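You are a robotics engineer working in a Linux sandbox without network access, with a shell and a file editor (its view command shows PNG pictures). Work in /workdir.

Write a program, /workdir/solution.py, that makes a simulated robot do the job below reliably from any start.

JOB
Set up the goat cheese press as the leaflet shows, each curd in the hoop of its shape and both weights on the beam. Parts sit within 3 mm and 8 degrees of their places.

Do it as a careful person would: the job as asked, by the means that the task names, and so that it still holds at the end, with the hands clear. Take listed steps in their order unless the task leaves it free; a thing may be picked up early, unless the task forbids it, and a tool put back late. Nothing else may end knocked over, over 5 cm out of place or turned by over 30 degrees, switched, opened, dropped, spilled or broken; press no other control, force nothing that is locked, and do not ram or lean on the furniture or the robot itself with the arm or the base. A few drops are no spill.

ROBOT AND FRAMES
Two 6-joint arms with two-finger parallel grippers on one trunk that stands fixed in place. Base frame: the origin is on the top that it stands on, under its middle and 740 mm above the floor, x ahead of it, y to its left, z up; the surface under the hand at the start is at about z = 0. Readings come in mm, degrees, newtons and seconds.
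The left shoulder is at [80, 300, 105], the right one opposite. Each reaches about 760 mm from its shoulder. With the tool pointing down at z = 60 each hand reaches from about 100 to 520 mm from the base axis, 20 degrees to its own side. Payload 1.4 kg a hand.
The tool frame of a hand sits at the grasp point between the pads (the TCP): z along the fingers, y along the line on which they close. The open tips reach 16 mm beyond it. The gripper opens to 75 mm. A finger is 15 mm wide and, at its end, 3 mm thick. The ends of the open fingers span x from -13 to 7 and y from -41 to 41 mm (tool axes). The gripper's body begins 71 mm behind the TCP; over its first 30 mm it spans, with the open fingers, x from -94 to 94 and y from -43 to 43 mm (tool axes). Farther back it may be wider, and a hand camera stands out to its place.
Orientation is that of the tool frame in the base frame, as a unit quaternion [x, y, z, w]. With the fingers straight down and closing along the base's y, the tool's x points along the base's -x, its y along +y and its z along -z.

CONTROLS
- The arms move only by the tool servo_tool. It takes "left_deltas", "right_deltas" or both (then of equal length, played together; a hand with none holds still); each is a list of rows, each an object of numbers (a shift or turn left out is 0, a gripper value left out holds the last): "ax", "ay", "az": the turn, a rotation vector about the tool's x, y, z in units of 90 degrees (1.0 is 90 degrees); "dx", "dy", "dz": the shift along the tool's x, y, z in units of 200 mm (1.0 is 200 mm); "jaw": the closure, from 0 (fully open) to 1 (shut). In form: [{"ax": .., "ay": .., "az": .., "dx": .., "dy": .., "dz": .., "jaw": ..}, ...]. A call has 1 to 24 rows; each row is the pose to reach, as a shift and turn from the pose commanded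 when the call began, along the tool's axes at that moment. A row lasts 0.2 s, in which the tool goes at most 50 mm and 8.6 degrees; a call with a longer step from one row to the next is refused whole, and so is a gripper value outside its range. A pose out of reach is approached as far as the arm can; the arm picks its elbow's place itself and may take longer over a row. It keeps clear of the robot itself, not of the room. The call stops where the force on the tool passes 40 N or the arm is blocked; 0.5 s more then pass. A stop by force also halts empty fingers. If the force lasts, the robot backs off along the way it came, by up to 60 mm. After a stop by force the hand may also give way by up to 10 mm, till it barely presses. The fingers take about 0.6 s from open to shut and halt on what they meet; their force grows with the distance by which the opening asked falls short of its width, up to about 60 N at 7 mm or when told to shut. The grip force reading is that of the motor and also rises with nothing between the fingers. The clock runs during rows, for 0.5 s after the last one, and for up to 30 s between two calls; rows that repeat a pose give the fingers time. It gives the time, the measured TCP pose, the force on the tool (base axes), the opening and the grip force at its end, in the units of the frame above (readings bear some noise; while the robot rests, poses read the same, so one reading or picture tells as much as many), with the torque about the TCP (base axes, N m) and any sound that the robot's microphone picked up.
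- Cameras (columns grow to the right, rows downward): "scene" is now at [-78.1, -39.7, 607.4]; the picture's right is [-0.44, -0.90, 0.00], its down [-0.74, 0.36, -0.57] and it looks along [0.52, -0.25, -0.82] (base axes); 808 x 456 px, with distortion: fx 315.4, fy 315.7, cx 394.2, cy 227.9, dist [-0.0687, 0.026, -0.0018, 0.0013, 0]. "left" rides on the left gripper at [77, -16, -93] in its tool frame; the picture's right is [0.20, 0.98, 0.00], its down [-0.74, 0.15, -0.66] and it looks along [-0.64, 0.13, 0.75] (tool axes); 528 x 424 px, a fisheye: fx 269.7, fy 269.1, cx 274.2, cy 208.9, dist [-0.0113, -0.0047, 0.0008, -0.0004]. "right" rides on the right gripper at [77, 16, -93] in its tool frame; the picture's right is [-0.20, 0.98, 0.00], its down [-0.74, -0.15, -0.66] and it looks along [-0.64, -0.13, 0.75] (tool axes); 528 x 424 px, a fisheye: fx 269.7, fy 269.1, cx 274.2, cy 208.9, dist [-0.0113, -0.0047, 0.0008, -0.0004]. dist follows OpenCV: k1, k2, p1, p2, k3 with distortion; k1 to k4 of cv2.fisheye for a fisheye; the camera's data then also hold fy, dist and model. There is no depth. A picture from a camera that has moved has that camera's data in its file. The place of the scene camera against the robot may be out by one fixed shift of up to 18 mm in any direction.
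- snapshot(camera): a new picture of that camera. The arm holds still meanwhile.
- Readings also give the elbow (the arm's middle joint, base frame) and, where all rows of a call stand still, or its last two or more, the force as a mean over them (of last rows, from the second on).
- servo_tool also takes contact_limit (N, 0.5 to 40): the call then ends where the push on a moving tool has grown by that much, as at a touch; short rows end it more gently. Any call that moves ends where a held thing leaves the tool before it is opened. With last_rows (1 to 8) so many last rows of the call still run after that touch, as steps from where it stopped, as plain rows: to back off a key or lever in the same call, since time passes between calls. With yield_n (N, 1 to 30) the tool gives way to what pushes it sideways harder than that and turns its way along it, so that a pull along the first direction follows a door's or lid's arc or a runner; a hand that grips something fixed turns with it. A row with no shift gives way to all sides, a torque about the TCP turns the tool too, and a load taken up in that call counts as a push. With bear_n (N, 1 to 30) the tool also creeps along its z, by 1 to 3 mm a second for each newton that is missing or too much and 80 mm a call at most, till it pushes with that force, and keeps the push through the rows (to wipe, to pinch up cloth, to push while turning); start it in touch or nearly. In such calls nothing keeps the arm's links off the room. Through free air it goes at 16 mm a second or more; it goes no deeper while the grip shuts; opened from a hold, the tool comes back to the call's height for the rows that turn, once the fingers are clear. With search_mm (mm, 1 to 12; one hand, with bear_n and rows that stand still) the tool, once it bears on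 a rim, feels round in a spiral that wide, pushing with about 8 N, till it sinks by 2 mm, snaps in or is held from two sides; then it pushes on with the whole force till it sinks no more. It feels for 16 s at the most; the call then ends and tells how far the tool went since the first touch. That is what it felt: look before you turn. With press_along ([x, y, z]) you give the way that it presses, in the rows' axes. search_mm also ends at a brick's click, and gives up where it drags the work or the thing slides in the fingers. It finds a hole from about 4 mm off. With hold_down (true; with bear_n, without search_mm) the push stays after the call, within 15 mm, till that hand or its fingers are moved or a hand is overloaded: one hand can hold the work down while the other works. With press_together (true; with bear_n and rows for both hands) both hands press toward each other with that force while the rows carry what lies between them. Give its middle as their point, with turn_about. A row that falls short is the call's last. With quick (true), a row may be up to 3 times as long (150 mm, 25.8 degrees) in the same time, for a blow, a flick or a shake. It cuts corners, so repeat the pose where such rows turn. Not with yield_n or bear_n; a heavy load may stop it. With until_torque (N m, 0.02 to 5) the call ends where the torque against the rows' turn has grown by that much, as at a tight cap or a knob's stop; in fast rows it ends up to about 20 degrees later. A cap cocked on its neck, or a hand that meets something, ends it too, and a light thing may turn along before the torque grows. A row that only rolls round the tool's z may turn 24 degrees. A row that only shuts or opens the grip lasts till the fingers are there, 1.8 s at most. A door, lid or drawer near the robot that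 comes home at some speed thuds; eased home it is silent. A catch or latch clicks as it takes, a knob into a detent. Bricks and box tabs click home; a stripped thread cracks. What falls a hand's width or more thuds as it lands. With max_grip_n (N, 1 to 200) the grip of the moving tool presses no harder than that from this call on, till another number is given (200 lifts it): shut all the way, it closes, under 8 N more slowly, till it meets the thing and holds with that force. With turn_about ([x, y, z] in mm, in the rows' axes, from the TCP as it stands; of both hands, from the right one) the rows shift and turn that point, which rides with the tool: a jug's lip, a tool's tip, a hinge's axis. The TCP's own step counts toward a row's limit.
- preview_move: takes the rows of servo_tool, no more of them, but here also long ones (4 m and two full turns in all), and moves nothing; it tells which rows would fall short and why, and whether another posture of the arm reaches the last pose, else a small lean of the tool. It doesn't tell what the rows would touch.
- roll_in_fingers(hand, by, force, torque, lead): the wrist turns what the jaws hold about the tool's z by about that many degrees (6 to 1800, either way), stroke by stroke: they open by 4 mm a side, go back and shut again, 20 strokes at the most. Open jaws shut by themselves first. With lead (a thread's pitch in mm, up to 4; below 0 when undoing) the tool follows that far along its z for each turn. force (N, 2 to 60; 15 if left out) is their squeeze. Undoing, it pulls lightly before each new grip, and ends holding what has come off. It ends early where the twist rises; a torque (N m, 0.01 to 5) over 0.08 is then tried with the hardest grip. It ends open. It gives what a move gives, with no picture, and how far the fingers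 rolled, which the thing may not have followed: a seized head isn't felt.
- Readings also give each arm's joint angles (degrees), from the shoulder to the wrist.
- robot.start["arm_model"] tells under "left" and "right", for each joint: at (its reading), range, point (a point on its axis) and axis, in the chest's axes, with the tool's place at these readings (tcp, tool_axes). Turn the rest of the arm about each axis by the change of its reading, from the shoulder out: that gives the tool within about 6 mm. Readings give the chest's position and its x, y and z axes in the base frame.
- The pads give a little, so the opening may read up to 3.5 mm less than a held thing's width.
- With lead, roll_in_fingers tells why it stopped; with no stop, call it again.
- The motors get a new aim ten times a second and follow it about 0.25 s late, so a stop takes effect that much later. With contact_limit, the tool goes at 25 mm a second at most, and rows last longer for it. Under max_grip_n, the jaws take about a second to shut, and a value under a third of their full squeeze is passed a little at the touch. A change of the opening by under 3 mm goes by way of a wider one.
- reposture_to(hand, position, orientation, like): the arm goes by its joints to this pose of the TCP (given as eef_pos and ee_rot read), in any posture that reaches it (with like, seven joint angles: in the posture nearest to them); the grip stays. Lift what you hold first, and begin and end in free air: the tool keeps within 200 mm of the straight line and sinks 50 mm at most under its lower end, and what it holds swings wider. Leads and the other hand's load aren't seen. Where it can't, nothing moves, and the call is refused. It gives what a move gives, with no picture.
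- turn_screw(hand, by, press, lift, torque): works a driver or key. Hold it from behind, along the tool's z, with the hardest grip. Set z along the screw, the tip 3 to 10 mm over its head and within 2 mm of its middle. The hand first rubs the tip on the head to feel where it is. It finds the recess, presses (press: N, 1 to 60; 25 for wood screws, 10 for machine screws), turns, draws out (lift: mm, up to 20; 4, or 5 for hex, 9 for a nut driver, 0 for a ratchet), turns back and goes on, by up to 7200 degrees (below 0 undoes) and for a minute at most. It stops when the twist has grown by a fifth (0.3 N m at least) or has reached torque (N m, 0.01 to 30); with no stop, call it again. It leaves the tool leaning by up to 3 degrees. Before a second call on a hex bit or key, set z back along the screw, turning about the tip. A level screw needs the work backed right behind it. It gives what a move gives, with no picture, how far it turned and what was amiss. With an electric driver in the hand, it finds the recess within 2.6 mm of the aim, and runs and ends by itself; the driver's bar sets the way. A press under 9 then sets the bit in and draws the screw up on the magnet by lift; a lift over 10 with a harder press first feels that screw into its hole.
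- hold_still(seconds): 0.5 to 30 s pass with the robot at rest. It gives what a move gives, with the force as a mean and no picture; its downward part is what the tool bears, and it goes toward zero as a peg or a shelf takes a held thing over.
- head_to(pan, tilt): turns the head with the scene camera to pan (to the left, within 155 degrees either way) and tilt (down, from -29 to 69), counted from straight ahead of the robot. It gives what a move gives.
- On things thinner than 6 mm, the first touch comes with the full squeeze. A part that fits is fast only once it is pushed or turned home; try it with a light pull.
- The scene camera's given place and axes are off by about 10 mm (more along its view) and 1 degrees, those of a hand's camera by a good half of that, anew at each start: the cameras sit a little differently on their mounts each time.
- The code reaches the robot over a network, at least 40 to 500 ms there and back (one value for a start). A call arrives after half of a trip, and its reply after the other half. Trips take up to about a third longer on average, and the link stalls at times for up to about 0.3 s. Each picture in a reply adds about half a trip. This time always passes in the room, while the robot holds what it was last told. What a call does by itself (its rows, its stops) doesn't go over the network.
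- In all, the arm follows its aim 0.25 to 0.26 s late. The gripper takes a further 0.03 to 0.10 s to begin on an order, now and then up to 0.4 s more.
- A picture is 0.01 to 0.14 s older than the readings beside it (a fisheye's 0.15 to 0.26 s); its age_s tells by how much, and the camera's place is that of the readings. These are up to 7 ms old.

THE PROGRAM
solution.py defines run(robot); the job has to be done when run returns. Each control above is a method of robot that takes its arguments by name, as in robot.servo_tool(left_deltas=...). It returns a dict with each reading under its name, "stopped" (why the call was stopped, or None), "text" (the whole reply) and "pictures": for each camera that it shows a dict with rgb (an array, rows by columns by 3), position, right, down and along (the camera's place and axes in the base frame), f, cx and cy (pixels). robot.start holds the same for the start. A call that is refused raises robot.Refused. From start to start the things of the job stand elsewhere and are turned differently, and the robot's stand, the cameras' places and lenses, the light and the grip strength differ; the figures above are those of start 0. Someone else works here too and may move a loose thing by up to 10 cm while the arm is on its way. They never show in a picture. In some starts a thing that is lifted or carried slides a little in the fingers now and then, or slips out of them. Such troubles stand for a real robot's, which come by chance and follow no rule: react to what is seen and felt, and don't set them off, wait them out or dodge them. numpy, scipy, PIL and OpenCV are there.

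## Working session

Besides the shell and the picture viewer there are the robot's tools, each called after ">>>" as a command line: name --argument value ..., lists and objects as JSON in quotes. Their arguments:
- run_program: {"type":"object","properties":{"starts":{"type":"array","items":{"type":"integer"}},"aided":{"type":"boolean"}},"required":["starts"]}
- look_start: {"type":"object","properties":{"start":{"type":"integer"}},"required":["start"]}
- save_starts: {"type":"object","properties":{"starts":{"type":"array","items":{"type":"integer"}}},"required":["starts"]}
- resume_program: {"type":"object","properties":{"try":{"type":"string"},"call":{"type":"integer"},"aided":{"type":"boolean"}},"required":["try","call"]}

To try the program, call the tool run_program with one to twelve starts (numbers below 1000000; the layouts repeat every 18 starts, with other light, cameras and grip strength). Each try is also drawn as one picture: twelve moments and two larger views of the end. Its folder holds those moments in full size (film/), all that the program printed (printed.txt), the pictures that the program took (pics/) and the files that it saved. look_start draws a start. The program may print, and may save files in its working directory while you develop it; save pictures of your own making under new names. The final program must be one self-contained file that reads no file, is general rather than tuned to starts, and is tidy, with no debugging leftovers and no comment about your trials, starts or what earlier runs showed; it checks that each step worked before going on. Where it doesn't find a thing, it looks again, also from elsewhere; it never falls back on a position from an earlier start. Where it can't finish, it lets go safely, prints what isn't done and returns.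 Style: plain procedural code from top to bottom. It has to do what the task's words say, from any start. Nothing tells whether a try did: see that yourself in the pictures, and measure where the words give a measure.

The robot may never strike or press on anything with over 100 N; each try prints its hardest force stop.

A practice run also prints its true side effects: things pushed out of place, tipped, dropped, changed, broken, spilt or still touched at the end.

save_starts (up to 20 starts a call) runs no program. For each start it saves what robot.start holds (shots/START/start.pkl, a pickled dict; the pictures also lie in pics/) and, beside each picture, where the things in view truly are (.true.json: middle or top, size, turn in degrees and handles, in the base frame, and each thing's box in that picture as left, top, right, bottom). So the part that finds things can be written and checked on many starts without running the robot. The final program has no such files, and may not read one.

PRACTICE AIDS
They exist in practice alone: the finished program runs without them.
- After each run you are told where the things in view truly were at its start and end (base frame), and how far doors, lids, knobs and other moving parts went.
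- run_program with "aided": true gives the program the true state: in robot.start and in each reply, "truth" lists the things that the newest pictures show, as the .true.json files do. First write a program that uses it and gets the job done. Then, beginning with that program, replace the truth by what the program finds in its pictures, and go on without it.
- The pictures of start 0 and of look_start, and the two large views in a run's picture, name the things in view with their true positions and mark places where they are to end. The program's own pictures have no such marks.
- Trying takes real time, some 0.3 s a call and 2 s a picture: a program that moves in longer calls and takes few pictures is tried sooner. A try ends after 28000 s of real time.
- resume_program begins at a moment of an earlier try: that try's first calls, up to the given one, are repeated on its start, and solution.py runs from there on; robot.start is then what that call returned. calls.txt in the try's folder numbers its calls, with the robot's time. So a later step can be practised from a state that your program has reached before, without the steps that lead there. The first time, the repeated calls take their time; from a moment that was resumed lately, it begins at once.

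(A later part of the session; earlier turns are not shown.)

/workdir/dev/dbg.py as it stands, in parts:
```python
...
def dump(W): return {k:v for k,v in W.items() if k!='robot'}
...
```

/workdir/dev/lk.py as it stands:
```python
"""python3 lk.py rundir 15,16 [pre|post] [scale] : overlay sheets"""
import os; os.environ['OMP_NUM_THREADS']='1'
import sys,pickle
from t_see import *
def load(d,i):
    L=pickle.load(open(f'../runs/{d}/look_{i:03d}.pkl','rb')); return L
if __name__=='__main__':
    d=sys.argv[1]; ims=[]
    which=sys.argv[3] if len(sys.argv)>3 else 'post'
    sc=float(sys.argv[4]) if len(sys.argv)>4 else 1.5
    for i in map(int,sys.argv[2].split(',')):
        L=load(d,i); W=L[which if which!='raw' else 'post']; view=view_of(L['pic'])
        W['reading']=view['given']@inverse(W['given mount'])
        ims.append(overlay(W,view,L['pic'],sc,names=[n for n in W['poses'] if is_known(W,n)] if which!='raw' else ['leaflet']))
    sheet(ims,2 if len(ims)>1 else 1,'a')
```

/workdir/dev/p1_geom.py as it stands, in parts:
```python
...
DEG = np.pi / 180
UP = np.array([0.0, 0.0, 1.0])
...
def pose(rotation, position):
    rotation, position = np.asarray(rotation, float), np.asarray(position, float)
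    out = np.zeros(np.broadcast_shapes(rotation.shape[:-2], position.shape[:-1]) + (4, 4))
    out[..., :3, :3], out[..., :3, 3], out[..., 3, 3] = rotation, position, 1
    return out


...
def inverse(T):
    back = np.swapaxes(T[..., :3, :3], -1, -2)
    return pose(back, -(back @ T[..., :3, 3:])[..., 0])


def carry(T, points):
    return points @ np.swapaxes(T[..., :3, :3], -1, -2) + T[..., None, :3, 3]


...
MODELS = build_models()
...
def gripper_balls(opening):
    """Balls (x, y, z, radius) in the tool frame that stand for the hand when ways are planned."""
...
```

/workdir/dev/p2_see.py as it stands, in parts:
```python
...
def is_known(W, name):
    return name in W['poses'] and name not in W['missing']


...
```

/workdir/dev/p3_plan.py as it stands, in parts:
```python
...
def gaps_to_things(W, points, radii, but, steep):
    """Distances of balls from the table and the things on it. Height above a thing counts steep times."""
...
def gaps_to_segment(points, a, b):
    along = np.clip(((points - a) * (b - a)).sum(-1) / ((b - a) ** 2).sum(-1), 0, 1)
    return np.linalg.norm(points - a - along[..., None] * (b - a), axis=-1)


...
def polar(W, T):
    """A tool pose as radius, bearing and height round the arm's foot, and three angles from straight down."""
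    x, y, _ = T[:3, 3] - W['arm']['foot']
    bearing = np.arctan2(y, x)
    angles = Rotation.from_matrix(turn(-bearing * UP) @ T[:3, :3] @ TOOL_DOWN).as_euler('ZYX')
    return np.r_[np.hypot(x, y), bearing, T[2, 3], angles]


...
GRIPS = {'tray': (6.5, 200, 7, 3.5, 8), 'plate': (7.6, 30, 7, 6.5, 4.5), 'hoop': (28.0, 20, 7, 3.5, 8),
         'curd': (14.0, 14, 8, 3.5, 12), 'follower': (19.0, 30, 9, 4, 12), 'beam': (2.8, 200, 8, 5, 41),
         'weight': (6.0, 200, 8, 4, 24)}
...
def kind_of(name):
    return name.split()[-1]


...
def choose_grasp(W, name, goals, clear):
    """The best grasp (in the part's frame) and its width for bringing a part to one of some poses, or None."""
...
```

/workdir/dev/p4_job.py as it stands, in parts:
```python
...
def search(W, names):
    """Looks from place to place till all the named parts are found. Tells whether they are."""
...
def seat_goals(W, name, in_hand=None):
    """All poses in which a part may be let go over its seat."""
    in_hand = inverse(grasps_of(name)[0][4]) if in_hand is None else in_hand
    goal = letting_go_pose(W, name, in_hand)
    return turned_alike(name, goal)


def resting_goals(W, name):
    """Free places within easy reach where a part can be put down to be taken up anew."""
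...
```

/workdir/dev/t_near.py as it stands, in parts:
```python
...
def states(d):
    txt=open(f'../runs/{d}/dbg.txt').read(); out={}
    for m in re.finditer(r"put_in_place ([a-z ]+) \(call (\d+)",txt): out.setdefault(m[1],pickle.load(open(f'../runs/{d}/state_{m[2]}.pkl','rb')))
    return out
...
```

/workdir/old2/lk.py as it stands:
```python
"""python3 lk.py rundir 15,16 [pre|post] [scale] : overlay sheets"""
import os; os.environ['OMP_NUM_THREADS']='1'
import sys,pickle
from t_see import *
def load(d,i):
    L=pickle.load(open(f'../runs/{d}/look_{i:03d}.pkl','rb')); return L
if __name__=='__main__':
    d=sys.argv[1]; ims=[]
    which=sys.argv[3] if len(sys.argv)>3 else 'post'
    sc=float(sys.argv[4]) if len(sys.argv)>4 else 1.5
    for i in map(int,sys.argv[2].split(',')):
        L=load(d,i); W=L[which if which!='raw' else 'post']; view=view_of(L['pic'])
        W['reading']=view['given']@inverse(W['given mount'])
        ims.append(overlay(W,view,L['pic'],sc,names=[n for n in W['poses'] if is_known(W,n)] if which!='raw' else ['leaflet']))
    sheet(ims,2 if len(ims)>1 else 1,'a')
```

```bash
cd /workdir/dev; python3 - <<'EOF'
import pickle
d=pickle.load(open('../runs/009_start0/prev.pkl','rb'))
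print(type(d),len(d))
x=d[0] if isinstance(d,list) else d
print(x if not isinstance(x,dict) else x.keys())
import collections,re
c=collections.Counter()
for e in d:
    t=[v for v in (e if isinstance(e,(list,tuple)) else e.values()) if isinstance(v,str)]
    c[re.sub(r'[-\d.]+','N',' '.join(t))[:400]]+=1
for k,v in c.most_common(20): print(v,k)
EOF
cat ../runs/009_start0/printed.txt | head -20; ls ../runs/009_start0
```

```text
<class 'tuple'> 2
({'foot': array([  60. , -300.2,    0. ]), 'shoulder': (np.float64(20.000232182190565), np.float64(104.7)), 'upper': np.float64(264.01443142373864), 'fore': np.float64(252.31827123694393), 'crook': np.float64(-0.24023304154560332), 'tool': array([ 44.01326,   0.     , 166.28521]), 'link': np.float64(74.01195025817691), 'ranges': array([[-2.58308729,  3.01941961],
       [-1.53588974,  2.05948852],
       [ 0.03490659,  3.05432619],
       [-1.53588974,  1.53588974],
       [ 0.03490659,  3.10668607],
       [-2.05948852,  2.05948852]])}, [(array([[-2.22038128e-01, -9.67382004e-01,  1.21947231e-01,
         2.99338442e+02],
       [-8.47915511e-01,  2.53322043e-01,  4.65690057e-01,
        -2.74609720e+02],
       [-4.81392102e-01,  2.77555756e-17, -8.76505359e-01,
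         7.26490261e+01],
       [ 0.00000000e+00,  0.00000000e+00,  0.00000000e+00,
         1.00000000e+00]]), array([[[-9.51679481e-01, -1.68394439e-01,  2.56806306e-01,
          3.85053227e+02],
        [-1.57392771e-01,  9.85526739e-01,  6.29647786e-02,
         -2.98190458e+02],
        [-2.63692400e-01,  1.95028318e-02, -9.64409642e-01,
          1.98681067e+02],
        [ 0.00000000e+00,  0.00000000e+00,  0.00000000e+00,
          1.00000000e+00]],

       [[-9.13095640e-01, -3.32984110e-01,  2.35325170e-01,
          3.73772581e+02],
        [-3.12159002e-01,  9.42170889e-01,  1.21945778e-01,
         -2.97789102e+02],
        [-2.62322531e-01,  3.78892876e-02, -9.64236118e-01,
          1.82319284e+02],
        [ 0.00000000e+00,  0.00000000e+00,  0.00000000e+00,
          1.00000000e+00]],

       [[-8.46910640e-01, -4.86690478e-01,  2.14183909e-01,
          3.62317904e+02],
        [-4.55260909e-01,  8.71800704e-01,  1.80834280e-01,
         -2.96701532e+02],
        [-2.74736005e-01,  5.56409149e-02, -9.59908442e-01,
          1.65118430e+02],
        [ 0.00000000e+00,  0.00000000e+00,  0.00000000e+00,
          1.00000000e+00]],

       [[-7.56075948e-01, -6.25185440e-01,  1.93629353e-01,
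          3.50615012e+02],
        [-5.81568588e-01,  7.77473507e-01,  2.39401176e-01,
         -2.94704429e+02],
        [-3.00211822e-01,  6.83967215e-02, -9.51417233e-01,
          1.47208695e+02],
        [ 0.00000000e+00,  0.00000000e+00,  0.00000000e+00,
          1.00000000e+00]],

       [[-6.44127229e-01, -7.44888080e-01,  1.73901871e-01,
          3.38571057e+02],
        [-6.86738399e-01,  6.63277267e-01,  2.97411564e-01,
         -2.91610768e+02],
        [-3.36883486e-01,  7.21457936e-02, -9.38778196e-01,
          1.28769262e+02],
        [ 0.00000000e+00,  0.00000000e+00,  0.00000000e+00,
          1.00000000e+00]],

       [[-5.15006374e-01, -8.43013068e-01,  1.55233377e-01,
          3.26081999e+02],
        [-7.67427114e-01,  5.34131237e-01,  3.54625782e-01,
         -2.87279392e+02],
        [-3.81869165e-01,  6.35042356e-02, -9.22032078e-01,
          1.10022044e+02],
        [ 0.00000000e+00,  0.00000000e+00,  0.00000000e+00,
          1.00000000e+00]],

       [[-3.72890740e-01, -9.17578956e-01,  1.37845402e-01,
          3.13039726e+02],
        [-8.21456055e-01,  3.95541243e-01,  4.10800530e-01,
         -2.81622372e+02],
        [-4.31465463e-01,  3.99497742e-02, -9.01244456e-01,
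          9.12226307e+01],
        [ 0.00000000e+00,  0.00000000e+00,  0.00000000e+00,
          1.00000000e+00]],

       [[-2.22038128e-01, -9.67382004e-01,  1.21947231e-01,
          2.99338442e+02],
        [-8.47915511e-01,  2.53322043e-01,  4.65690057e-01,
         -2.74609720e+02],
        [-4.81392102e-01, -1.24900090e-16, -8.76505359e-01,
          7.26490261e+01],
        [ 0.00000000e+00,  0.00000000e+00,  0.00000000e+00,
          1.00000000e+00]]]), np.float64(55.73273792249449), 'every row is in reach'), (array([[-2.48748159e-01,  9.65232253e-01, -8.03184351e-02,
         2.93402611e+02],
       [ 9.18536641e-01,  2.61393760e-01,  2.96586820e-01,
        -2.73209683e+02],
       [ 3.07269903e-01,  2.77555756e-17, -9.51622408e-01,
         6.26093288e+01],
       [ 0.00000000e+00,  0.00000000e+00,  0.00000000e+00,
         1.00000000e+00]]), array([[[-9.62276788e-01,  1.50991375e-01,  2.26329380e-01,
          3.86531864e+02],
        [ 1.61993919e-01,  9.86312717e-01,  3.07440189e-02,
         -2.96791657e+02],
        [-2.18589464e-01,  6.62482390e-02, -9.73565518e-01,
          1.92575140e+02],
        [ 0.00000000e+00,  0.00000000e+00,  0.00000000e+00,
          1.00000000e+00]],

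       [[-9.36921049e-01,  3.02344475e-01,  1.75404579e-01,
          3.75807998e+02],
        [ 3.16784176e-01,  9.46565883e-01,  6.05046735e-02,
         -2.94897906e+02],
        [-1.47738737e-01,  1.12253497e-01, -9.82635445e-01,
          1.71690106e+02],
        [ 0.00000000e+00,  0.00000000e+00,  0.00000000e+00,
          1.00000000e+00]],

       [[-8.83647891e-01,  4.50854094e-01,  1.26083270e-01,
          3.64131132e+02],
        [ 4.63029728e-01,  8.81417788e-01,  9.33067796e-02,
         -2.92489565e+02],
        [-6.90642936e-02,  1.40830641e-01, -9.87621817e-01,
          1.51531141e+02],
        [ 0.00000000e+00,  0.00000000e+00,  0.00000000e+00,
          1.00000000e+00]],

       [[-8.02783976e-01,  5.91034570e-01,  7.88417764e-02,
          3.51577977e+02],
        [ 5.96110905e-01,  7.92468972e-01,  1.29014407e-01,
         -2.89586151e+02],
        [ 1.37723131e-02,  1.50569141e-01, -9.88503544e-01,
          1.32138843e+02],
        [ 0.00000000e+00,  0.00000000e+00,  0.00000000e+00,
          1.00000000e+00]],

       [[-6.95779378e-01,  7.17443495e-01,  3.41451144e-02,
          3.38204475e+02],
        [ 7.11697679e-01,  6.82237887e-01,  1.67445153e-01,
         -2.86204561e+02],
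        [ 9.68373448e-02,  1.40805883e-01, -9.85289923e-01,
          1.13538140e+02],
        [ 0.00000000e+00,  0.00000000e+00,  0.00000000e+00,
          1.00000000e+00]],

       [[-5.65199771e-01,  8.24919439e-01, -7.55892649e-03,
          3.24044835e+02],
        [ 8.05943992e-01,  5.54107955e-01,  2.08371436e-01,
         -2.82353689e+02],
        [ 1.76078109e-01,  1.11679416e-01, -9.78020556e-01,
          9.57433448e+01],
        [ 0.00000000e+00,  0.00000000e+00,  0.00000000e+00,
          1.00000000e+00]],

       [[-4.14666928e-01,  9.08817652e-01, -4.58455437e-02,
          3.09112439e+02],
        [ 8.75672031e-01,  4.12231666e-01,  2.51522460e-01,
         -2.78029321e+02],
        [ 2.47487037e-01,  6.41523856e-02, -9.66765038e-01,
          7.87637283e+01],
        [ 0.00000000e+00,  0.00000000e+00,  0.00000000e+00,
          1.00000000e+00]],

       [[-2.48748159e-01,  9.65232253e-01, -8.03184351e-02,
          2.93402611e+02],
        [ 9.18536641e-01,  2.61393760e-01,  2.96586820e-01,
         -2.73209683e+02],
        [ 3.07269903e-01,  2.63677968e-16, -9.51622408e-01,
          6.26093288e+01],
        [ 0.00000000e+00,  0.00000000e+00,  0.00000000e+00,
          1.00000000e+00]]]), np.float64(46.56480535204184), 'every row is in reach'), (array([[   0.38307084,   -0.87879288,   -0.28456951,  217.63286136],
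       [  -0.70544329,   -0.47720338,    0.52404837, -137.33364536],
       [  -0.59632751,    0.        ,   -0.80274124,   46.40708921],
       [   0.        ,    0.        ,    0.        ,    1.        ]]), array([[[-9.33767015e-01, -2.66319127e-01,  2.39067531e-01,
          3.83035858e+02],
        [-2.49437274e-01,  9.63330388e-01,  9.88716839e-02,
         -2.72732192e+02],
        [-2.56632438e-01,  3.26907639e-02, -9.65956058e-01,
          1.94287328e+02],
        [ 0.00000000e+00,  0.00000000e+00,  0.00000000e+00,
          1.00000000e+00]],

       [[-8.37766642e-01, -5.12787074e-01,  1.87607223e-01,
          3.67509725e+02],
        [-4.81886411e-01,  8.55916422e-01,  1.87596815e-01,
         -2.48691029e+02],
        [-2.56773325e-01,  6.67569826e-02, -9.64163350e-01,
          1.73578953e+02],
        [ 0.00000000e+00,  0.00000000e+00,  0.00000000e+00,
          1.00000000e+00]],

       [[-6.83108319e-01, -7.19464733e-01,  1.25433338e-01,
          3.49546505e+02],
        [-6.74697987e-01,  6.87448702e-01,  2.68694826e-01,
         -2.25930010e+02],
        [-2.79545437e-01,  9.89180506e-02, -9.55023334e-01,
          1.52159241e+02],
        [ 0.00000000e+00,  0.00000000e+00,  0.00000000e+00,
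          1.00000000e+00]],

       [[-4.84881103e-01, -8.72899913e-01,  5.41853948e-02,
          3.28974219e+02],
        [-8.12697629e-01,  4.72597643e-01,  3.40843118e-01,
         -2.04465313e+02],
        [-3.23129818e-01,  1.21232045e-01, -9.38557357e-01,
          1.30291290e+02],
        [ 0.00000000e+00,  0.00000000e+00,  0.00000000e+00,
          1.00000000e+00]],

       [[-2.60955455e-01, -9.65043795e-01, -2.43459143e-02,
          3.05594372e+02],
        [-8.85975120e-01,  2.29407512e-01,  4.03013994e-01,
         -1.84465823e+02],
        [-3.83341019e-01,  1.26738574e-01, -9.14869935e-01,
          1.08331740e+02],
        [ 0.00000000e+00,  0.00000000e+00,  0.00000000e+00,
          1.00000000e+00]],

       [[-3.01340054e-02, -9.93664584e-01, -1.08271125e-01,
          2.79250214e+02],
        [-8.90467664e-01, -2.25173417e-02,  4.54489064e-01,
         -1.66265622e+02],
        [-4.54047664e-01,  1.10107512e-01, -8.84147643e-01,
          8.67108589e+01],
        [ 0.00000000e+00,  0.00000000e+00,  0.00000000e+00,
          1.00000000e+00]],

       [[ 1.89674804e-01, -9.62155154e-01, -1.95655128e-01,
          2.49892226e+02],
        [-8.27945037e-01, -2.63848423e-01,  4.94864654e-01,
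         -1.50352337e+02],
        [-5.27759874e-01,  6.81283365e-02, -8.46656982e-01,
          6.59054562e+01],
        [ 0.00000000e+00,  0.00000000e+00,  0.00000000e+00,
          1.00000000e+00]],

       [[ 3.83070837e-01, -8.78792883e-01, -2.84569505e-01,
          2.17632861e+02],
        [-7.05443290e-01, -4.77203384e-01,  5.24048371e-01,
         -1.37333645e+02],
        [-5.96327509e-01,  0.00000000e+00, -8.02741242e-01,
          4.64070892e+01],
        [ 0.00000000e+00,  0.00000000e+00,  0.00000000e+00,
          1.00000000e+00]]]), np.float64(29.985703656505084), 'every row is in reach'), (array([[-8.88285312e-01,  4.39736271e-01, -1.32594182e-01,
         8.79650807e+01],
       [ 4.34917660e-01,  8.98126947e-01,  6.49200774e-02,
        -4.42283768e+02],
       [ 1.47634120e-01,  0.00000000e+00, -9.89042045e-01,
         1.32686970e+02],
       [ 0.00000000e+00,  0.00000000e+00,  0.00000000e+00,
         1.00000000e+00]]), array([[[-9.71847075e-01,  6.41742383e-02,  2.26704498e-01,
          3.68997957e+02],
        [ 5.68286191e-02,  9.97630189e-01, -3.87880711e-02,
         -3.46299234e+02],
        [-2.28656446e-01, -2.48127699e-02, -9.73190914e-01,
          2.05491278e+02],
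        [ 0.00000000e+00,  0.00000000e+00,  0.00000000e+00,
          1.00000000e+00]],

       [[-9.77925285e-01,  1.23045765e-01,  1.68884212e-01,
          3.34991493e+02],
        [ 1.13116839e-01,  9.91303812e-01, -6.72408561e-02,
         -3.86795347e+02],
        [-1.75689266e-01, -4.66528852e-02, -9.83339611e-01,
          1.96464994e+02],
        [ 0.00000000e+00,  0.00000000e+00,  0.00000000e+00,
          1.00000000e+00]],

       [[-9.77872686e-01,  1.79126427e-01,  1.08068185e-01,
          2.95901797e+02],
        [ 1.70985123e-01,  9.81981342e-01, -8.04781454e-02,
         -4.18717806e+02],
        [-1.20536704e-01, -6.02193283e-02, -9.90880687e-01,
          1.87021551e+02],
        [ 0.00000000e+00,  0.00000000e+00,  0.00000000e+00,
          1.00000000e+00]],

       [[-9.71303085e-01,  2.33058586e-01,  4.74764377e-02,
          2.53552031e+02],
        [ 2.28980630e-01,  9.70271481e-01, -7.83653307e-02,
         -4.41497117e+02],
        [-6.43287467e-02, -6.52453029e-02, -9.95793584e-01,
          1.77135368e+02],
        [ 0.00000000e+00,  0.00000000e+00,  0.00000000e+00,
          1.00000000e+00]],

       [[-9.58311213e-01,  2.85560905e-01, -9.72571996e-03,
          2.09804697e+02],
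        [ 2.85607889e-01,  9.56377793e-01, -6.13974803e-02,
         -4.54926618e+02],
        [-8.23125742e-03, -6.16156361e-02, -9.98066010e-01,
          1.66781366e+02],
        [ 0.00000000e+00,  0.00000000e+00,  0.00000000e+00,
          1.00000000e+00]],

       [[-9.39456627e-01,  3.37276453e-01, -6.05461790e-02,
          1.66492309e+02],
        [ 3.39487953e-01,  9.40110114e-01, -3.06741476e-02,
         -4.59156747e+02],
        [ 4.65744075e-02, -4.93717296e-02, -9.97693970e-01,
          1.55935807e+02],
        [ 0.00000000e+00,  0.00000000e+00,  0.00000000e+00,
          1.00000000e+00]],

       [[-9.15698147e-01,  3.88633904e-01, -1.02277038e-01,
          1.25351824e+02],
        [ 3.89503822e-01,  9.20944737e-01,  1.21476077e-02,
         -4.54676552e+02],
        [ 9.89124720e-02, -2.87137552e-02, -9.94681780e-01,
          1.44577161e+02],
        [ 0.00000000e+00,  0.00000000e+00,  0.00000000e+00,
          1.00000000e+00]],

       [[-8.88285312e-01,  4.39736271e-01, -1.32594182e-01,
          8.79650807e+01],
        [ 4.34917660e-01,  8.98126947e-01,  6.49200774e-02,
         -4.42283768e+02],
        [ 1.47634120e-01, -8.32667268e-17, -9.89042045e-01,
          1.32686970e+02],
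        [ 0.00000000e+00,  0.00000000e+00,  0.00000000e+00,
          1.00000000e+00]]]), np.float64(56.58133415865049), 'every row is in reach'), (array([[-9.95781008e-01,  8.95677508e-02,  1.99449551e-02,
         1.12296259e+02],
       [ 8.95497898e-02,  9.95980732e-01, -1.79363387e-03,
        -4.31545217e+02],
       [-2.00254427e-02,  0.00000000e+00, -9.99799471e-01,
         5.89825926e+01],
       [ 0.00000000e+00,  0.00000000e+00,  0.00000000e+00,
         1.00000000e+00]]), array([[[-9.69455612e-01,  1.60808313e-02,  2.44739091e-01,
          3.71362062e+02],
        [ 1.04443322e-02,  9.99649881e-01, -2.43111332e-02,
         -3.40886173e+02],
        [-2.45044347e-01, -2.10124282e-02, -9.69284141e-01,
          2.00276328e+02],
        [ 0.00000000e+00,  0.00000000e+00,  0.00000000e+00,
          1.00000000e+00]],

       [[-9.77606983e-01,  2.83635954e-02,  2.08518809e-01,
          3.40541432e+02],
        [ 1.94802934e-02,  9.98817960e-01, -4.45331419e-02,
         -3.77256760e+02],
        [-2.09535451e-01, -3.94739029e-02, -9.77003944e-01,
          1.84769833e+02],
        [ 0.00000000e+00,  0.00000000e+00,  0.00000000e+00,
          1.00000000e+00]],

       [[-9.84443461e-01,  3.93276914e-02,  1.71243697e-01,
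          3.05101672e+02],
        [ 3.00595622e-02,  9.97956551e-01, -5.63839015e-02,
         -4.06368492e+02],
        [-1.73111218e-01, -5.03592526e-02, -9.83613975e-01,
          1.67627620e+02],
        [ 0.00000000e+00,  0.00000000e+00,  0.00000000e+00,
          1.00000000e+00]],

       [[-9.89687937e-01,  4.94395888e-02,  1.34437775e-01,
          2.66531176e+02],
        [ 4.16774337e-02,  9.97330743e-01, -5.99531529e-02,
         -4.27598212e+02],
        [-1.37042985e-01, -5.37318907e-02, -9.89106720e-01,
          1.48882643e+02],
        [ 0.00000000e+00,  0.00000000e+00,  0.00000000e+00,
< truncated lines 352-38043 >
...9906048e+02],
        [-1.03137446e-02, -8.95771790e-02, -9.95926481e-01,
          1.25767682e+02],
        [ 0.00000000e+00,  0.00000000e+00,  0.00000000e+00,
          1.00000000e+00]],

       [[-9.72080684e-01, -2.31153795e-01, -4.03369116e-02,
          3.12958650e+02],
        [-2.26469099e-01,  9.69223762e-01, -9.65248473e-02,
         -3.83818320e+02],
        [ 6.14075780e-02, -8.46948756e-02, -9.94512890e-01,
          1.05563800e+02],
        [ 0.00000000e+00,  0.00000000e+00,  0.00000000e+00,
          1.00000000e+00]],

       [[-9.53344443e-01, -2.82156265e-01, -1.07341581e-01,
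          2.88670572e+02],
        [-2.71758602e-01,  9.56960597e-01, -1.01851251e-01,
         -3.95596902e+02],
        [ 1.31459632e-01, -6.79283260e-02, -9.88991460e-01,
          8.64013924e+01],
        [ 0.00000000e+00,  0.00000000e+00,  0.00000000e+00,
          1.00000000e+00]],

       [[-9.27246466e-01, -3.31529109e-01, -1.74075963e-01,
          2.62347726e+02],
        [-3.17821907e-01,  9.42616897e-01, -1.02286954e-01,
         -4.05020866e+02],
        [ 1.97998047e-01, -3.95200620e-02, -9.79405400e-01,
          6.84111218e+01],
        [ 0.00000000e+00,  0.00000000e+00,  0.00000000e+00,
          1.00000000e+00]],

       [[-8.94182008e-01, -3.77950804e-01, -2.39982761e-01,
          2.34259631e+02],
        [-3.65032874e-01,  9.25825680e-01, -9.79684182e-02,
         -4.11897091e+02],
        [ 2.59209445e-01, -3.05311332e-16, -9.65821134e-01,
          5.17161425e+01],
        [ 0.00000000e+00,  0.00000000e+00,  0.00000000e+00,
          1.00000000e+00]]]), np.float64(35.61701824785779), 'every row is in reach'), (array([[ 5.13602014e-01, -8.56985035e-01,  4.23039144e-02,
         3.35434875e+02],
       [-8.54092704e-01, -5.15341294e-01, -7.03491491e-02,
        -2.56429906e+02],
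       [ 8.20891220e-02,  0.00000000e+00, -9.96624993e-01,
         3.83103583e+01],
       [ 0.00000000e+00,  0.00000000e+00,  0.00000000e+00,
         1.00000000e+00]]), array([[[-9.36410977e-01, -2.50041744e-01,  2.46198312e-01,
          3.90969834e+02],
        [-2.56868454e-01,  9.66435767e-01,  4.52823855e-03,
         -2.94695394e+02],
        [-2.39067103e-01, -5.90002874e-02, -9.69208897e-01,
          1.92216336e+02],
        [ 0.00000000e+00,  0.00000000e+00,  0.00000000e+00,
          1.00000000e+00]],

       [[-8.45672081e-01, -4.88784404e-01,  2.14309445e-01,
          3.85786042e+02],
        [-5.00017236e-01,  8.66012985e-01,  2.06722231e-03,
         -2.91256838e+02],
        [-1.86605188e-01, -1.05410224e-01, -9.76763630e-01,
          1.70352925e+02],
        [ 0.00000000e+00,  0.00000000e+00,  0.00000000e+00,
          1.00000000e+00]],

       [[-6.93787831e-01, -6.96554212e-01,  1.82949927e-01,
          3.80447142e+02],
        [-7.08934656e-01,  7.05266702e-01, -3.24540052e-03,
         -2.87419704e+02],
        [-1.26767894e-01, -1.31951163e-01, -9.83116876e-01,
          1.48498810e+02],
        [ 0.00000000e+00,  0.00000000e+00,  0.00000000e+00,
          1.00000000e+00]],

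       [[-4.90894381e-01, -8.57793419e-01,  1.52358648e-01,
          3.74591339e+02],
        [-8.68739086e-01,  4.95139601e-01, -1.13655805e-02,
         -2.82861789e+02],
        [-6.56894801e-02, -1.37939212e-01, -9.88259918e-01,
          1.26605987e+02],
        [ 0.00000000e+00,  0.00000000e+00,  0.00000000e+00,
          1.00000000e+00]],

       [[-2.51040018e-01, -9.60159433e-01,  1.22771219e-01,
          3.67734478e+02],
        [-9.67931287e-01,  2.50229658e-01, -2.22293230e-02,
         -2.77399927e+02],
        [-9.37730595e-03, -1.24414554e-01, -9.92186013e-01,
          1.04633786e+02],
        [ 0.00000000e+00,  0.00000000e+00,  0.00000000e+00,
          1.00000000e+00]],

       [[ 8.81116033e-03, -9.95493621e-01,  9.44182965e-02,
          3.59312542e+02],
        [-9.99285752e-01, -1.22357378e-02, -3.57529430e-02,
         -2.71022400e+02],
        [ 3.67471042e-02, -9.40358335e-02, -9.94890402e-01,
          8.25670184e+01],
        [ 0.00000000e+00,  0.00000000e+00,  0.00000000e+00,
          1.00000000e+00]],

       [[ 2.70010817e-01, -9.60486688e-01,  6.75239244e-02,
          3.48733549e+02],
        [-9.60434472e-01, -2.73640123e-01, -5.18334627e-02,
         -2.63908036e+02],
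        [ 6.82626059e-02, -5.08567091e-02, -9.96370319e-01,
          6.04321687e+01],
        [ 0.00000000e+00,  0.00000000e+00,  0.00000000e+00,
          1.00000000e+00]],

       [[ 5.13602014e-01, -8.56985035e-01,  4.23039144e-02,
          3.35434875e+02],
        [-8.54092704e-01, -5.15341294e-01, -7.03491491e-02,
         -2.56429906e+02],
        [ 8.20891220e-02, -1.38777878e-17, -9.96624993e-01,
          3.83103583e+01],
        [ 0.00000000e+00,  0.00000000e+00,  0.00000000e+00,
          1.00000000e+00]]]), np.float64(22.311341061010577), 'every row is in reach'), (array([[-6.86528527e-01, -1.08275668e-01,  7.18995801e-01,
         1.70718083e+02],
       [-7.47739376e-02,  9.94120908e-01,  7.83101431e-02,
        -2.32009922e+02],
       [-7.23247842e-01, -2.77555756e-17, -6.90588560e-01,
         1.76393277e+02],
       [ 0.00000000e+00,  0.00000000e+00,  0.00000000e+00,
         1.00000000e+00]]), array([[[-9.52219367e-01, -1.11462946e-02,  3.05211463e-01,
          3.60346933e+02],
        [-2.40323610e-02,  9.98969740e-01, -3.84955023e-02,
         -2.61893327e+02],
        [-3.04467934e-01, -4.39911149e-02, -9.51506206e-01,
          2.24164568e+02],
        [ 0.00000000e+00,  0.00000000e+00,  0.00000000e+00,
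          1.00000000e+00]],

       [[-9.37274533e-01, -2.19597965e-02,  3.47899722e-01,
          3.21970779e+02],
        [-4.97332835e-02,  9.96228358e-01, -7.11031557e-02,
         -2.36207444e+02],
        [-3.45026158e-01, -8.39453726e-02, -9.34831602e-01,
          2.29585573e+02],
        [ 0.00000000e+00,  0.00000000e+00,  0.00000000e+00,
          1.00000000e+00]],

       [[-9.14597388e-01, -3.06372372e-02,  4.03203395e-01,
          2.84055984e+02],
        [-7.29464128e-02,  9.93267343e-01, -8.99933677e-02,
         -2.20672169e+02],
        [-3.97731617e-01, -1.11719940e-01, -9.10674594e-01,
          2.30443835e+02],
        [ 0.00000000e+00,  0.00000000e+00,  0.00000000e+00,
          1.00000000e+00]],

       [[-8.83348233e-01, -3.84360392e-02,  4.67138705e-01,
          2.49242783e+02],
        [-9.20141544e-02,  9.91459539e-01, -9.24195803e-02,
         -2.14033351e+02],
        [-4.59596883e-01, -1.24622046e-01, -8.79340691e-01,
          2.26918210e+02],
        [ 0.00000000e+00,  0.00000000e+00,  0.00000000e+00,
          1.00000000e+00]],

       [[-8.43359714e-01, -4.74727600e-02,  5.35248288e-01,
          2.19603667e+02],
        [-1.04515061e-01,  9.91558615e-01, -7.67340485e-02,
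         -2.14350740e+02],
        [-5.27087274e-01, -1.20655913e-01, -8.41202209e-01,
          2.19304017e+02],
        [ 0.00000000e+00,  0.00000000e+00,  0.00000000e+00,
          1.00000000e+00]],

       [[-7.95533821e-01, -6.04040029e-02,  6.02890783e-01,
          1.96465664e+02],
        [-1.07585547e-01,  9.93289399e-01, -4.24443139e-02,
         -2.19206164e+02],
        [-5.96281217e-01, -9.86282219e-02, -7.96693909e-01,
          2.08002642e+02],
        [ 0.00000000e+00,  0.00000000e+00,  0.00000000e+00,
          1.00000000e+00]],

       [[-7.42078930e-01, -7.99412480e-02,  6.65528556e-01,
          1.80304001e+02],
        [-9.84058082e-02,  9.95098080e-01,  9.80349452e-03,
         -2.25956823e+02],
        [-6.63049892e-01, -5.82169088e-02, -7.46308001e-01,
          1.93508424e+02],
        [ 0.00000000e+00,  0.00000000e+00,  0.00000000e+00,
          1.00000000e+00]],

       [[-6.86528527e-01, -1.08275668e-01,  7.18995801e-01,
          1.70718083e+02],
        [-7.47739376e-02,  9.94120908e-01,  7.83101431e-02,
         -2.32009922e+02],
        [-7.23247842e-01, -9.02056208e-17, -6.90588560e-01,
          1.76393277e+02],
        [ 0.00000000e+00,  0.00000000e+00,  0.00000000e+00,
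          1.00000000e+00]]]), np.float64(42.45936013062045), 'every row is in reach'), (array([[-4.84121326e-01,  8.23967990e-01,  2.94454229e-01,
         1.71578380e+02],
       [ 7.03979681e-01,  5.66636348e-01, -4.28177367e-01,
        -3.32819278e+02],
       [-5.19652914e-01,  0.00000000e+00, -8.54377463e-01,
         1.27956852e+02],
       [ 0.00000000e+00,  0.00000000e+00,  0.00000000e+00,
         1.00000000e+00]]), array([[[-9.51895357e-01,  1.25283072e-01,  2.79641524e-01,
          3.63113159e+02],
        [ 1.15287214e-01,  9.91971225e-01, -5.19802590e-02,
         -2.99446841e+02],
        [-2.83908591e-01, -1.72406751e-02, -9.58696339e-01,
          2.17934949e+02],
        [ 0.00000000e+00,  0.00000000e+00,  0.00000000e+00,
          1.00000000e+00]],

       [[-9.27472377e-01,  2.46454206e-01,  2.81167770e-01,
          3.30317256e+02],
        [ 2.24642883e-01,  9.68452375e-01, -1.07868312e-01,
         -3.01557755e+02],
        [-2.98882194e-01, -3.68825409e-02, -9.53577009e-01,
          2.17316657e+02],
        [ 0.00000000e+00,  0.00000000e+00,  0.00000000e+00,
          1.00000000e+00]],

       [[-8.87544728e-01,  3.63608512e-01,  2.82936752e-01,
          2.98417771e+02],
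        [ 3.28968651e-01,  9.30104474e-01, -1.63356339e-01,
         -3.04555081e+02],
        [-3.22558494e-01, -5.19087359e-02, -9.45125125e-01,
          2.12285741e+02],
        [ 0.00000000e+00,  0.00000000e+00,  0.00000000e+00,
          1.00000000e+00]],

       [[-8.32700103e-01,  4.74792595e-01,  2.84925482e-01,
          2.67996428e+02],
        [ 4.25956440e-01,  8.78024560e-01, -2.18252110e-01,
         -3.08474165e+02],
        [-3.53796057e-01, -6.03727105e-02, -9.33372105e-01,
          2.02952995e+02],
        [ 0.00000000e+00,  0.00000000e+00,  0.00000000e+00,
          1.00000000e+00]],

       [[-7.63765866e-01,  5.78127795e-01,  2.87106174e-01,
          2.39608285e+02],
        [ 5.13535747e-01,  8.13693895e-01, -2.72366079e-01,
         -3.13315015e+02],
        [-3.91078942e-01, -6.05846302e-02, -9.18360911e-01,
          1.89522141e+02],
        [ 0.00000000e+00,  0.00000000e+00,  0.00000000e+00,
          1.00000000e+00]],

       [[-6.81801885e-01,  6.71838490e-01,  2.89446425e-01,
          2.13771262e+02],
        [ 5.89939071e-01,  7.38927433e-01, -3.25512121e-01,
         -3.19041033e+02],
        [-4.32571476e-01, -5.11790229e-02, -9.00145891e-01,
          1.72284945e+02],
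        [ 0.00000000e+00,  0.00000000e+00,  0.00000000e+00,
          1.00000000e+00]],

       [[-5.88090202e-01,  7.54280318e-01,  2.91909431e-01,
          1.90956303e+02],
        [ 6.53756798e-01,  6.55812139e-01, -3.77508261e-01,
         -3.25578847e+02],
        [-4.76184799e-01, -3.11711347e-02, -8.78792579e-01,
          1.51614500e+02],
        [ 0.00000000e+00,  0.00000000e+00,  0.00000000e+00,
          1.00000000e+00]],

       [[-4.84121326e-01,  8.23967990e-01,  2.94454229e-01,
          1.71578380e+02],
        [ 7.03979681e-01,  5.66636348e-01, -4.28177367e-01,
         -3.32819278e+02],
        [-5.19652914e-01, -8.32667268e-17, -8.54377463e-01,
          1.27956852e+02],
        [ 0.00000000e+00,  0.00000000e+00,  0.00000000e+00,
          1.00000000e+00]]]), np.float64(40.75497853139592), 'every row is in reach'), (array([[-9.55008889e-01, -2.92639859e-01,  4.81657106e-02,
         3.11521928e+02],
       [-2.92268377e-01,  9.56222732e-01,  1.47405058e-02,
        -1.73987367e+02],
       [-5.03708069e-02,  8.67361738e-19, -9.98730585e-01,
         7.63177790e+01],
       [ 0.00000000e+00,  0.00000000e+00,  0.00000000e+00,
         1.00000000e+00]]), array([[[-9.67632315e-01, -3.55413905e-02,  2.49848978e-01,
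          3.93047651e+02],
        [-3.24378512e-02,  9.99337059e-01,  1.65296475e-02,
         -2.79151229e+02],
        [-2.50270830e-01,  7.89005711e-03, -9.68143718e-01,
          1.96982189e+02],
        [ 0.00000000e+00,  0.00000000e+00,  0.00000000e+00,
          1.00000000e+00]],

       [[-9.72614406e-01, -7.29620507e-02,  2.20675683e-01,
          3.87609027e+02],
        [-6.89617790e-02,  9.97285940e-01,  2.57881051e-02,
         -2.60632678e+02],
        [-2.21958309e-01,  9.86369485e-03, -9.75006265e-01,
          1.79638802e+02],
        [ 0.00000000e+00,  0.00000000e+00,  0.00000000e+00,
          1.00000000e+00]],

       [[-9.75360846e-01, -1.10161005e-01,  1.91143333e-01,
          3.79930644e+02],
        [-1.06007557e-01,  9.93855019e-01,  3.18527834e-02,
         -2.42861602e+02],
        [-1.93477696e-01,  1.08053198e-02, -9.81045170e-01,
          1.62182398e+02],
        [ 0.00000000e+00,  0.00000000e+00,  0.00000000e+00,
          1.00000000e+00]],

       [[-9.75836128e-01, -1.47133732e-01,  1.61541065e-01,
          3.70083376e+02],
        [-1.43381065e-01,  9.89058606e-01,  3.47122921e-02,
         -2.26098131e+02],
        [-1.64880929e-01,  1.07115788e-02, -9.86255312e-01,
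          1.44701245e+02],
        [ 0.00000000e+00,  0.00000000e+00,  0.00000000e+00,
          1.00000000e+00]],

       [[-9.74024668e-01, -1.83875631e-01,  1.32157858e-01,
          3.58170100e+02],
        [-1.80886860e-01,  9.82902817e-01,  3.43801814e-02,
         -2.10595179e+02],
        [-1.36220008e-01,  9.58152479e-03, -9.90632275e-01,
          1.27284548e+02],
        [ 0.00000000e+00,  0.00000000e+00,  0.00000000e+00,
          1.00000000e+00]],

       [[-9.69930689e-01, -2.20380612e-01,  1.03280420e-01,
          3.44324857e+02],
        [-2.18330320e-01,  9.75385759e-01,  3.08948476e-02,
         -1.96594455e+02],
        [-1.07546876e-01,  7.41661366e-03, -9.94172351e-01,
          1.10021999e+02],
        [ 0.00000000e+00,  0.00000000e+00,  0.00000000e+00,
          1.00000000e+00]],

       [[-9.63577891e-01, -2.56639727e-01,  7.51910794e-02,
          3.28711513e+02],
        [-2.55519740e-01,  9.66497924e-01,  2.43192591e-02,
         -1.84322577e+02],
        [-7.89133102e-02,  4.22069536e-03, -9.96872547e-01,
          9.30033143e+01],
        [ 0.00000000e+00,  0.00000000e+00,  0.00000000e+00,
          1.00000000e+00]],

       [[-9.55008889e-01, -2.92639859e-01,  4.81657106e-02,
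          3.11521928e+02],
        [-2.92268377e-01,  9.56222732e-01,  1.47405058e-02,
         -1.73987367e+02],
        [-5.03708069e-02,  5.20417043e-18, -9.98730585e-01,
          7.63177790e+01],
        [ 0.00000000e+00,  0.00000000e+00,  0.00000000e+00,
          1.00000000e+00]]]), np.float64(59.78433150156056), 'every row is in reach')])
2 
every row is in reach ['stopped', 'text', 'every row is in reach', 'truth', 'pictures']
every row is in reach ['stopped', 'text', 'every row is in reach', 'truth', 'pictures']
every row is in reach ['stopped', 'text', 'every row is in reach', 'truth', 'pictures']
every row is in reach ['stopped', 'text', 'every row is in reach', 'truth', 'pictures']
every row is in reach ['stopped', 'text', 'every row is in reach', 'truth', 'pictures']
500 116.05122065544128
calls.txt
film
film.png
pics
prev.pkl
printed.txt
solution.py
```

View /workdir/runs/026_start137/pics/188_right.png

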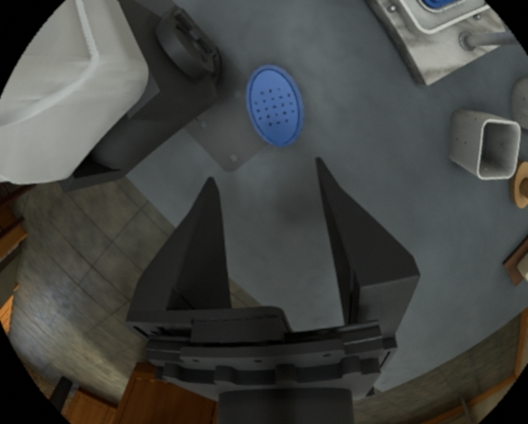

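```bash
cd /workdir/dev; cat ../runs/009_start0/solution.py | head -50; python3 - <<'EOF'
import pickle,collections,re
arm,d=pickle.load(open('../runs/009_start0/prev.pkl','rb'))
c=collections.Counter(re.sub(r'-?\d+\.?\d*','N',e[3])[:330] for e in d)
for k,v in c.most_common(8): print(v,k)
EOF
```

```text
import os; os.environ['OMP_NUM_THREADS']='1'; os.environ['OPENBLAS_NUM_THREADS']='1'
import sys; sys.path.insert(0,'/workdir/dev')
import pickle,time
from p4_job import *
def run(robot):
    W=start_up(robot); rng=np.random.default_rng(1); out=[]; t0=time.time()
    while len(out)<500 and time.time()-t0<400:
        c=np.array([rng.uniform(90,290),rng.uniform(-80,80)*DEG,rng.uniform(10,200),rng.uniform(-120,120)*DEG,rng.uniform(-50,20)*DEG,0])
        T=from_polar(W,c[None])[0]; q,room=joints_for(W['arm'],T)
        if room<2*DEG: continue
        g=clearance({**W,'poses':{}},T[None],50)[0]
        if g>60 or g<-5: continue
        q0=joints_for(W['arm'],W['reading'])[0]
        Ts=forward(W['arm'],np.linspace(q0,q,9)[1:])[0]
        try: r=robot.preview_move(right_deltas=[row_to(W['reading'],x) for x in Ts])
        except robot.Refused as e: print(e); continue
        out.append((T,Ts,g,r['text']))
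        if len(out)<6: print(r['text'][:600],list(r))
    pickle.dump((W['arm'],out),open('prev.pkl','wb')); print(len(out),time.time()-t0)
426 every row is in reach
55 right hand would fall short: row N (row N: the arm would meet the robot's body; short by N mm and N degrees; no clear posture reaches the last pose from here; it does with the tool turned by [N, N, N] degrees about the base axes)
17 right hand would fall short: row N (row N: the arm would meet the robot's body; short by N mm and N degrees; no clear posture reaches the last pose from here)
1 right hand would fall short: row N, N (row N: the arm would meet the robot's body; short by N mm and N degrees; no clear posture reaches the last pose from here)
1 right hand would fall short: row N, N (row N: the arm would meet the robot's body; short by N mm and N degrees; no clear posture reaches the last pose from here; it does with the tool turned by [N, N, N] degrees about the base axes)
```

```bash
cd /workdir/dev; cat > t_foot2.py <<'EOF'
from t_near import *
arm,d=pickle.load(open('../runs/009_start0/prev.pkl','rb'))
W=dict(arm=arm)
rows=[]
for T,Ts,g,text in d:
    balls=gripper_balls(75); hand=carry(T,balls[:,:3])
    gap=gaps_to_segment(hand,arm['foot'],arm['foot']+UP*40)-84-balls[:,3]
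    i=gap.argmin(); m=re.search(r'short by (\d+\.?\d*) mm and (\d+\.?\d*)',text)
    rows.append((gap[i],*balls[i,:3],hand[i,2],float(m[1]) if m else 0,*(polar(W,T)*[1,1/DEG,1,1/DEG,1/DEG,1/DEG])[[0,2,3,4]]))
rows=np.array(rows)
print('fingertip nearest:')
for r in sorted(rows[(rows[:,3]>-15)&(rows[:,0]<8)].tolist())[:60]: print(np.round(r,0))
EOF
OMP_NUM_THREADS=1 python3 t_foot2.py; cat moved.py | head -30
```

```text
fingertip nearest:
[-25.   5.  40.   7.  38.  35.  92.  44.  50.   5.]
[-23. -25.  40. -11.  65.  28. 104.  57. 105.   7.]
[-21.   5. -39.  14.  64.  31.  97.  80. -74. -15.]
[-20.   5.  39.  14.  16.   0. 101.  29.  56.  13.]
[-20.   4. -40.  -1.  40.  14. 104.  38. -66.  10.]
[-18.   5.  40.   7.  50.  39.  92.  57.  42.  -5.]
[-17.   5. -39.  14.  50.  25. 107.  65. -82. -14.]
[-16.   5. -39.  14.  69.  25. 101.  84. -85. -27.]
[-15.   5. -39.  14.  53.  25. 107.  68. -78. -17.]
[-13.   5.  39.  14.  84.  12.  97.  97.  68.  10.]
[-11.   4. -40.  -1.  56.   8.  98.  56. -40.  -9.]
[ -8.   5.  39.  14.  54.  17. 113.  67.  59.  16.]
[ -7.   5.  39.  14.  63.   3. 110.  78.  60.   1.]
[ -6.   5.  39.  14.  59.   8. 116.  74.  90. -21.]
[ -6.   5.  39.  14.  68.   7. 114.  84.  91. -27.]
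[ -6.   5. -39.  14.  84.  14.  99. 100. -65. -24.]
[ -6.   5. -39.  14.  76.   8. 111.  91. -82.  -3.]
[  -5.   -3.  -39.   14.   67.   10.  114.   80. -110.  -11.]
[ -5.   5. -39.  14.  59.   0. 118.  73. -70.   9.]
[ -4.   4. -40.  -1.  60.  12. 114.  60. -57. -13.]
[ -3.   5. -39.  14.  53.  10. 120.  68. -90.  -6.]
[ -3.   5. -39.  14.  70.   8. 116.  85. -82. -12.]
[ -3.   5. -40.   7.  29.   0. 109.  35. -40.   4.]
[  -3.   -3.  -39.   14.   93.   16.  102.  107. -104.    1.]
[ -2.   5.  39.  14. 101.  13.  92. 114.  59.  10.]
[  0.   5.  39.  14.  56.   9. 121.  70.  59.   9.]
[  1.   5.  39.  14.   4.  27. 113.  16.  37.  17.]
[  2.   5.  39.  14.  50.  18. 110.  65.  37.  -0.]
[  2.  -3.  39.  14.  78.   6. 116.  92. 109.  -2.]
[  3.  -3. -39.  14.  94.   4. 110. 108. -93.  -1.]
[  4.   5.  39.  14.  92.   0.  94. 105.  31.  11.]
[  5.   5.  39.  14.  97.   6. 105. 113.  66. -13.]
[  6.   5. -39.  14.  56.   0. 129.  71. -88.  -7.]
[  7.   5. -39.  14.  59.   0. 129.  74. -75.  -8.]
[   8.  -25.  -40.  -11.   96.    8.  125.   94. -113.   19.]
[  8.   5. -40.   7.  45.   0. 117.  53. -37.  -5.]
[  8.   4.  40.  -1.  61.  15. 133.  61.  82.  -6.]
import sys,glob,pickle,numpy as np
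for d in sorted(sum([glob.glob(f'../runs/{b}_start*') for b in sys.argv[1:]],[])):
    last={}; ev=[]
    for f in sorted(glob.glob(d+'/look_*.pkl')):
        L=pickle.load(open(f,'rb'))
        for t in L['truth'] or []:
            k=t['name']
            if 'weight' in k: k+=str(t['centre'][1]>-150) if t['centre'][2]<20 else 'up'
            c=np.array(t['centre'])
            if k in last and np.linalg.norm((c-last[k])[:2])>12 and abs(c[2]-last[k][2])<2 and (t['foot_top_z'][0]<10 ): ev.append((f[-7:-4],k,last[k][:2].round().tolist(),c[:2].round().tolist(),L['pre']['held']))
            last[k]=c
    print(d,ev)
```

```bash
cd /workdir/dev; ls ../runs | sed 's/_start.*//' | uniq -c | tr '\n' ' '; df -h /workdir | tail -1; timeout 560 python3 moved.py 021 022 023 024 | sed 's/..\/runs\///' | cut -c1-200
```

```text
      1 002       1 003       1 004       3 005       2 006       3 007       4 008       1 009       1 010       6 011       6 012       6 013       1 014       6 015      12 017      12 018      12 019      12 020      12 021      12 022      12 023      12 024       1 025      12 026 /dev/vda        252G   20G   62G  25% /
021_start88 []
021_start89 [('002', 'cheese press base', [282.0, -291.0], [323.0, -260.0], None)]
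021_start90 []
021_start91 [('040', 'square cheese hoop', [311.0, -522.0], [366.0, -471.0], None)]
021_start92 []
021_start93 []
021_start94 [('053', 'round cheese hoop', [193.0, -632.0], [157.0, -702.0], None)]
021_start95 []
021_start96 []
021_start97 []
021_start98 []
021_start99 [('122', 'iron weightTrue', [472.0, 90.0], [460.0, 78.0], 'first weight')]
022_start100 [('137', 'iron weightTrue', [518.0, 87.0], [503.0, 74.0], 'second weight')]
022_start101 []
022_start102 [('099', 'square follower', [227.0, 152.0], [202.0, 244.0], None)]
022_start103 []
022_start104 [('142', 'iron weightTrue', [528.0, 75.0], [512.0, 62.0], 'second weight')]
022_start105 [('017', 'square drain plate', [341.0, -41.0], [349.0, -128.0], None)]
022_start106 [('130', 'iron weightFalse', [550.0, -387.0], [501.0, -342.0], None), ('134', 'iron weightup', [542.0, -386.0], [497.0, -341.0], 'first weight')]
022_start107 [('002', 'cheese press base', [282.0, -291.0], [213.0, -315.0], None), ('135', 'iron weightFalse', [567.0, -444.0], [549.0, -440.0], 'second weight')]
022_start108 []
022_start109 [('017', 'square drain plate', [340.0, -38.0], [380.0, -122.0], None)]
022_start110 []
022_start111 [('209', 'iron weightFalse', [568.0, -449.0], [560.0, -465.0], None)]
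023_start112 []
023_start113 [('132', 'iron weightTrue', [423.0, 82.0], [402.0, 47.0], None)]
023_start114 [('002', 'cheese press base', [266.0, -283.0], [205.0, -291.0], None), ('003', 'cheese press base', [205.0, -291.0], [189.0, -292.0], None)]
023_start115 []
023_start116 []
023_start117 []
023_start118 [('008', 'whey tray', [481.0, -98.0], [503.0, -163.0], None), ('122', 'iron weightTrue', [518.0, 87.0], [505.0, 74.0], 'first weight')]
023_start119 []
023_start120 [('091', 'oval curd', [365.0, -729.0], [300.0, -723.0], None)]
023_start121 []
023_start122 []
023_start123 []
024_start124 [('061', 'oval cheese hoop', [243.0, 46.0], [180.0, -31.0], None)]
024_start125 [('026', 'round drain plate', [150.0, -102.0], [99.0, -71.0], None)]
024_start126 [('042', 'square cheese hoop', [357.0, -502.0], [280.0, -501.0], None)]
024_start127 []
024_start128 []
024_start129 [('002', 'cheese press base', [308.0, -272.0], [279.0, -278.0], None)]
024_start130 [('007', 'whey tray', [465.0, -113.0], [480.0, -166.0], None)]
024_start131 []
024_start132 []
024_start133 [('006', 'whey tray', [458.0, -166.0], [503.0, -117.0], None)]
024_start134 []
024_start135 []
```

```bash
cd /workdir/dev; nproc; cat > t_shift.py <<'EOF'
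"""feasibility of each step when its part is moved by 50..100 mm to a free place"""
from t_near import *
import time
def job(a):
    d,seed,count=a; rng=np.random.default_rng(seed); o=[]
    for n,W in states(d).items():
        W['tried']=[]; W['failed']=[]
        if not is_known(W,n): continue
        T0=W['poses'][n]; done=0
        for _ in range(80):
            r,a=rng.uniform(50,100),rng.uniform(0,2*np.pi)
            T=pose(T0[:3,:3],T0[:3,3]+[r*np.cos(a),r*np.sin(a),0])
            sk=carry(T,MODELS[n]['skin']); sk[:,2]=np.clip(sk[:,2],T0[2,3]+3,T0[2,3]+6)
            but=[n]
            if kind_of(n)=='curd':
                c=carry(inverse(W['poses']['board']),T[None,:3,3])[0]
                if abs(c[0])>105 or abs(c[1])>20: continue
                but.append('board')
            sk=np.vstack([sk,[np.r_[T[:2,3],sk[0,2]]]])
            if gaps_to_things(W,sk,np.zeros(len(sk)),but,99).min()<8: continue
            if np.hypot(*(sk-W['arm']['foot']).T[:2]).min()<50 or np.hypot(*sk.T[:2]).min()<55 or T[0,3]<40: continue
            W['poses'][n]=T; W['origin']=T
            ch=choose_grasp(W,n,seat_goals(W,n),GRIPS[kind_of(n)][4]); how='seat'
            if ch is None: ch=choose_grasp(W,n,resting_goals(W,n),0); how='rest' if ch else 'NONE'
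            rel=T[:3,3]-W['arm']['foot']
            o.append((d,n,how,T[:2,3].round(),round(np.hypot(*rel[:2])),round(np.arctan2(rel[1],rel[0])/DEG),T))
            done+=1
            if done==count: break
    return o
if __name__=='__main__':
    runs=[f'023_start{k}' for k in range(112,124) if k!=114]+[f'024_start{k}' for k in range(124,130)]+['024_start132']
    out=[]
    with mp.Pool(2) as p:
        for o in p.imap(job,[(d,i,int(sys.argv[1])) for i,d in enumerate(runs)]):
            out+=o
            for e in o:
                if e[2]=='NONE': print(*e[:6],flush=True)
    pickle.dump(out,open('shift.pkl','wb'))
    print(len(out),sum(e[2]=='rest' for e in out),sum(e[2]=='NONE' for e in out))
EOF
time OMP_NUM_THREADS=1 timeout 570 python3 t_shift.py 5
```

```text
2
023_start113 oval hoop NONE [77. 12.] 313 87
023_start118 oval hoop NONE [ 77. -28.] 272 86
023_start119 oval plate NONE [ 101. -369.] 80 -60
023_start123 oval hoop NONE [71. 56.] 356 88
024_start124 oval plate NONE [ 150. -355.] 105 -32
024_start128 second weight NONE [565. 107.] 649 39
1325 0 6
real	2m3.678s
user	3m45.373s
sys	0m10.256s
```

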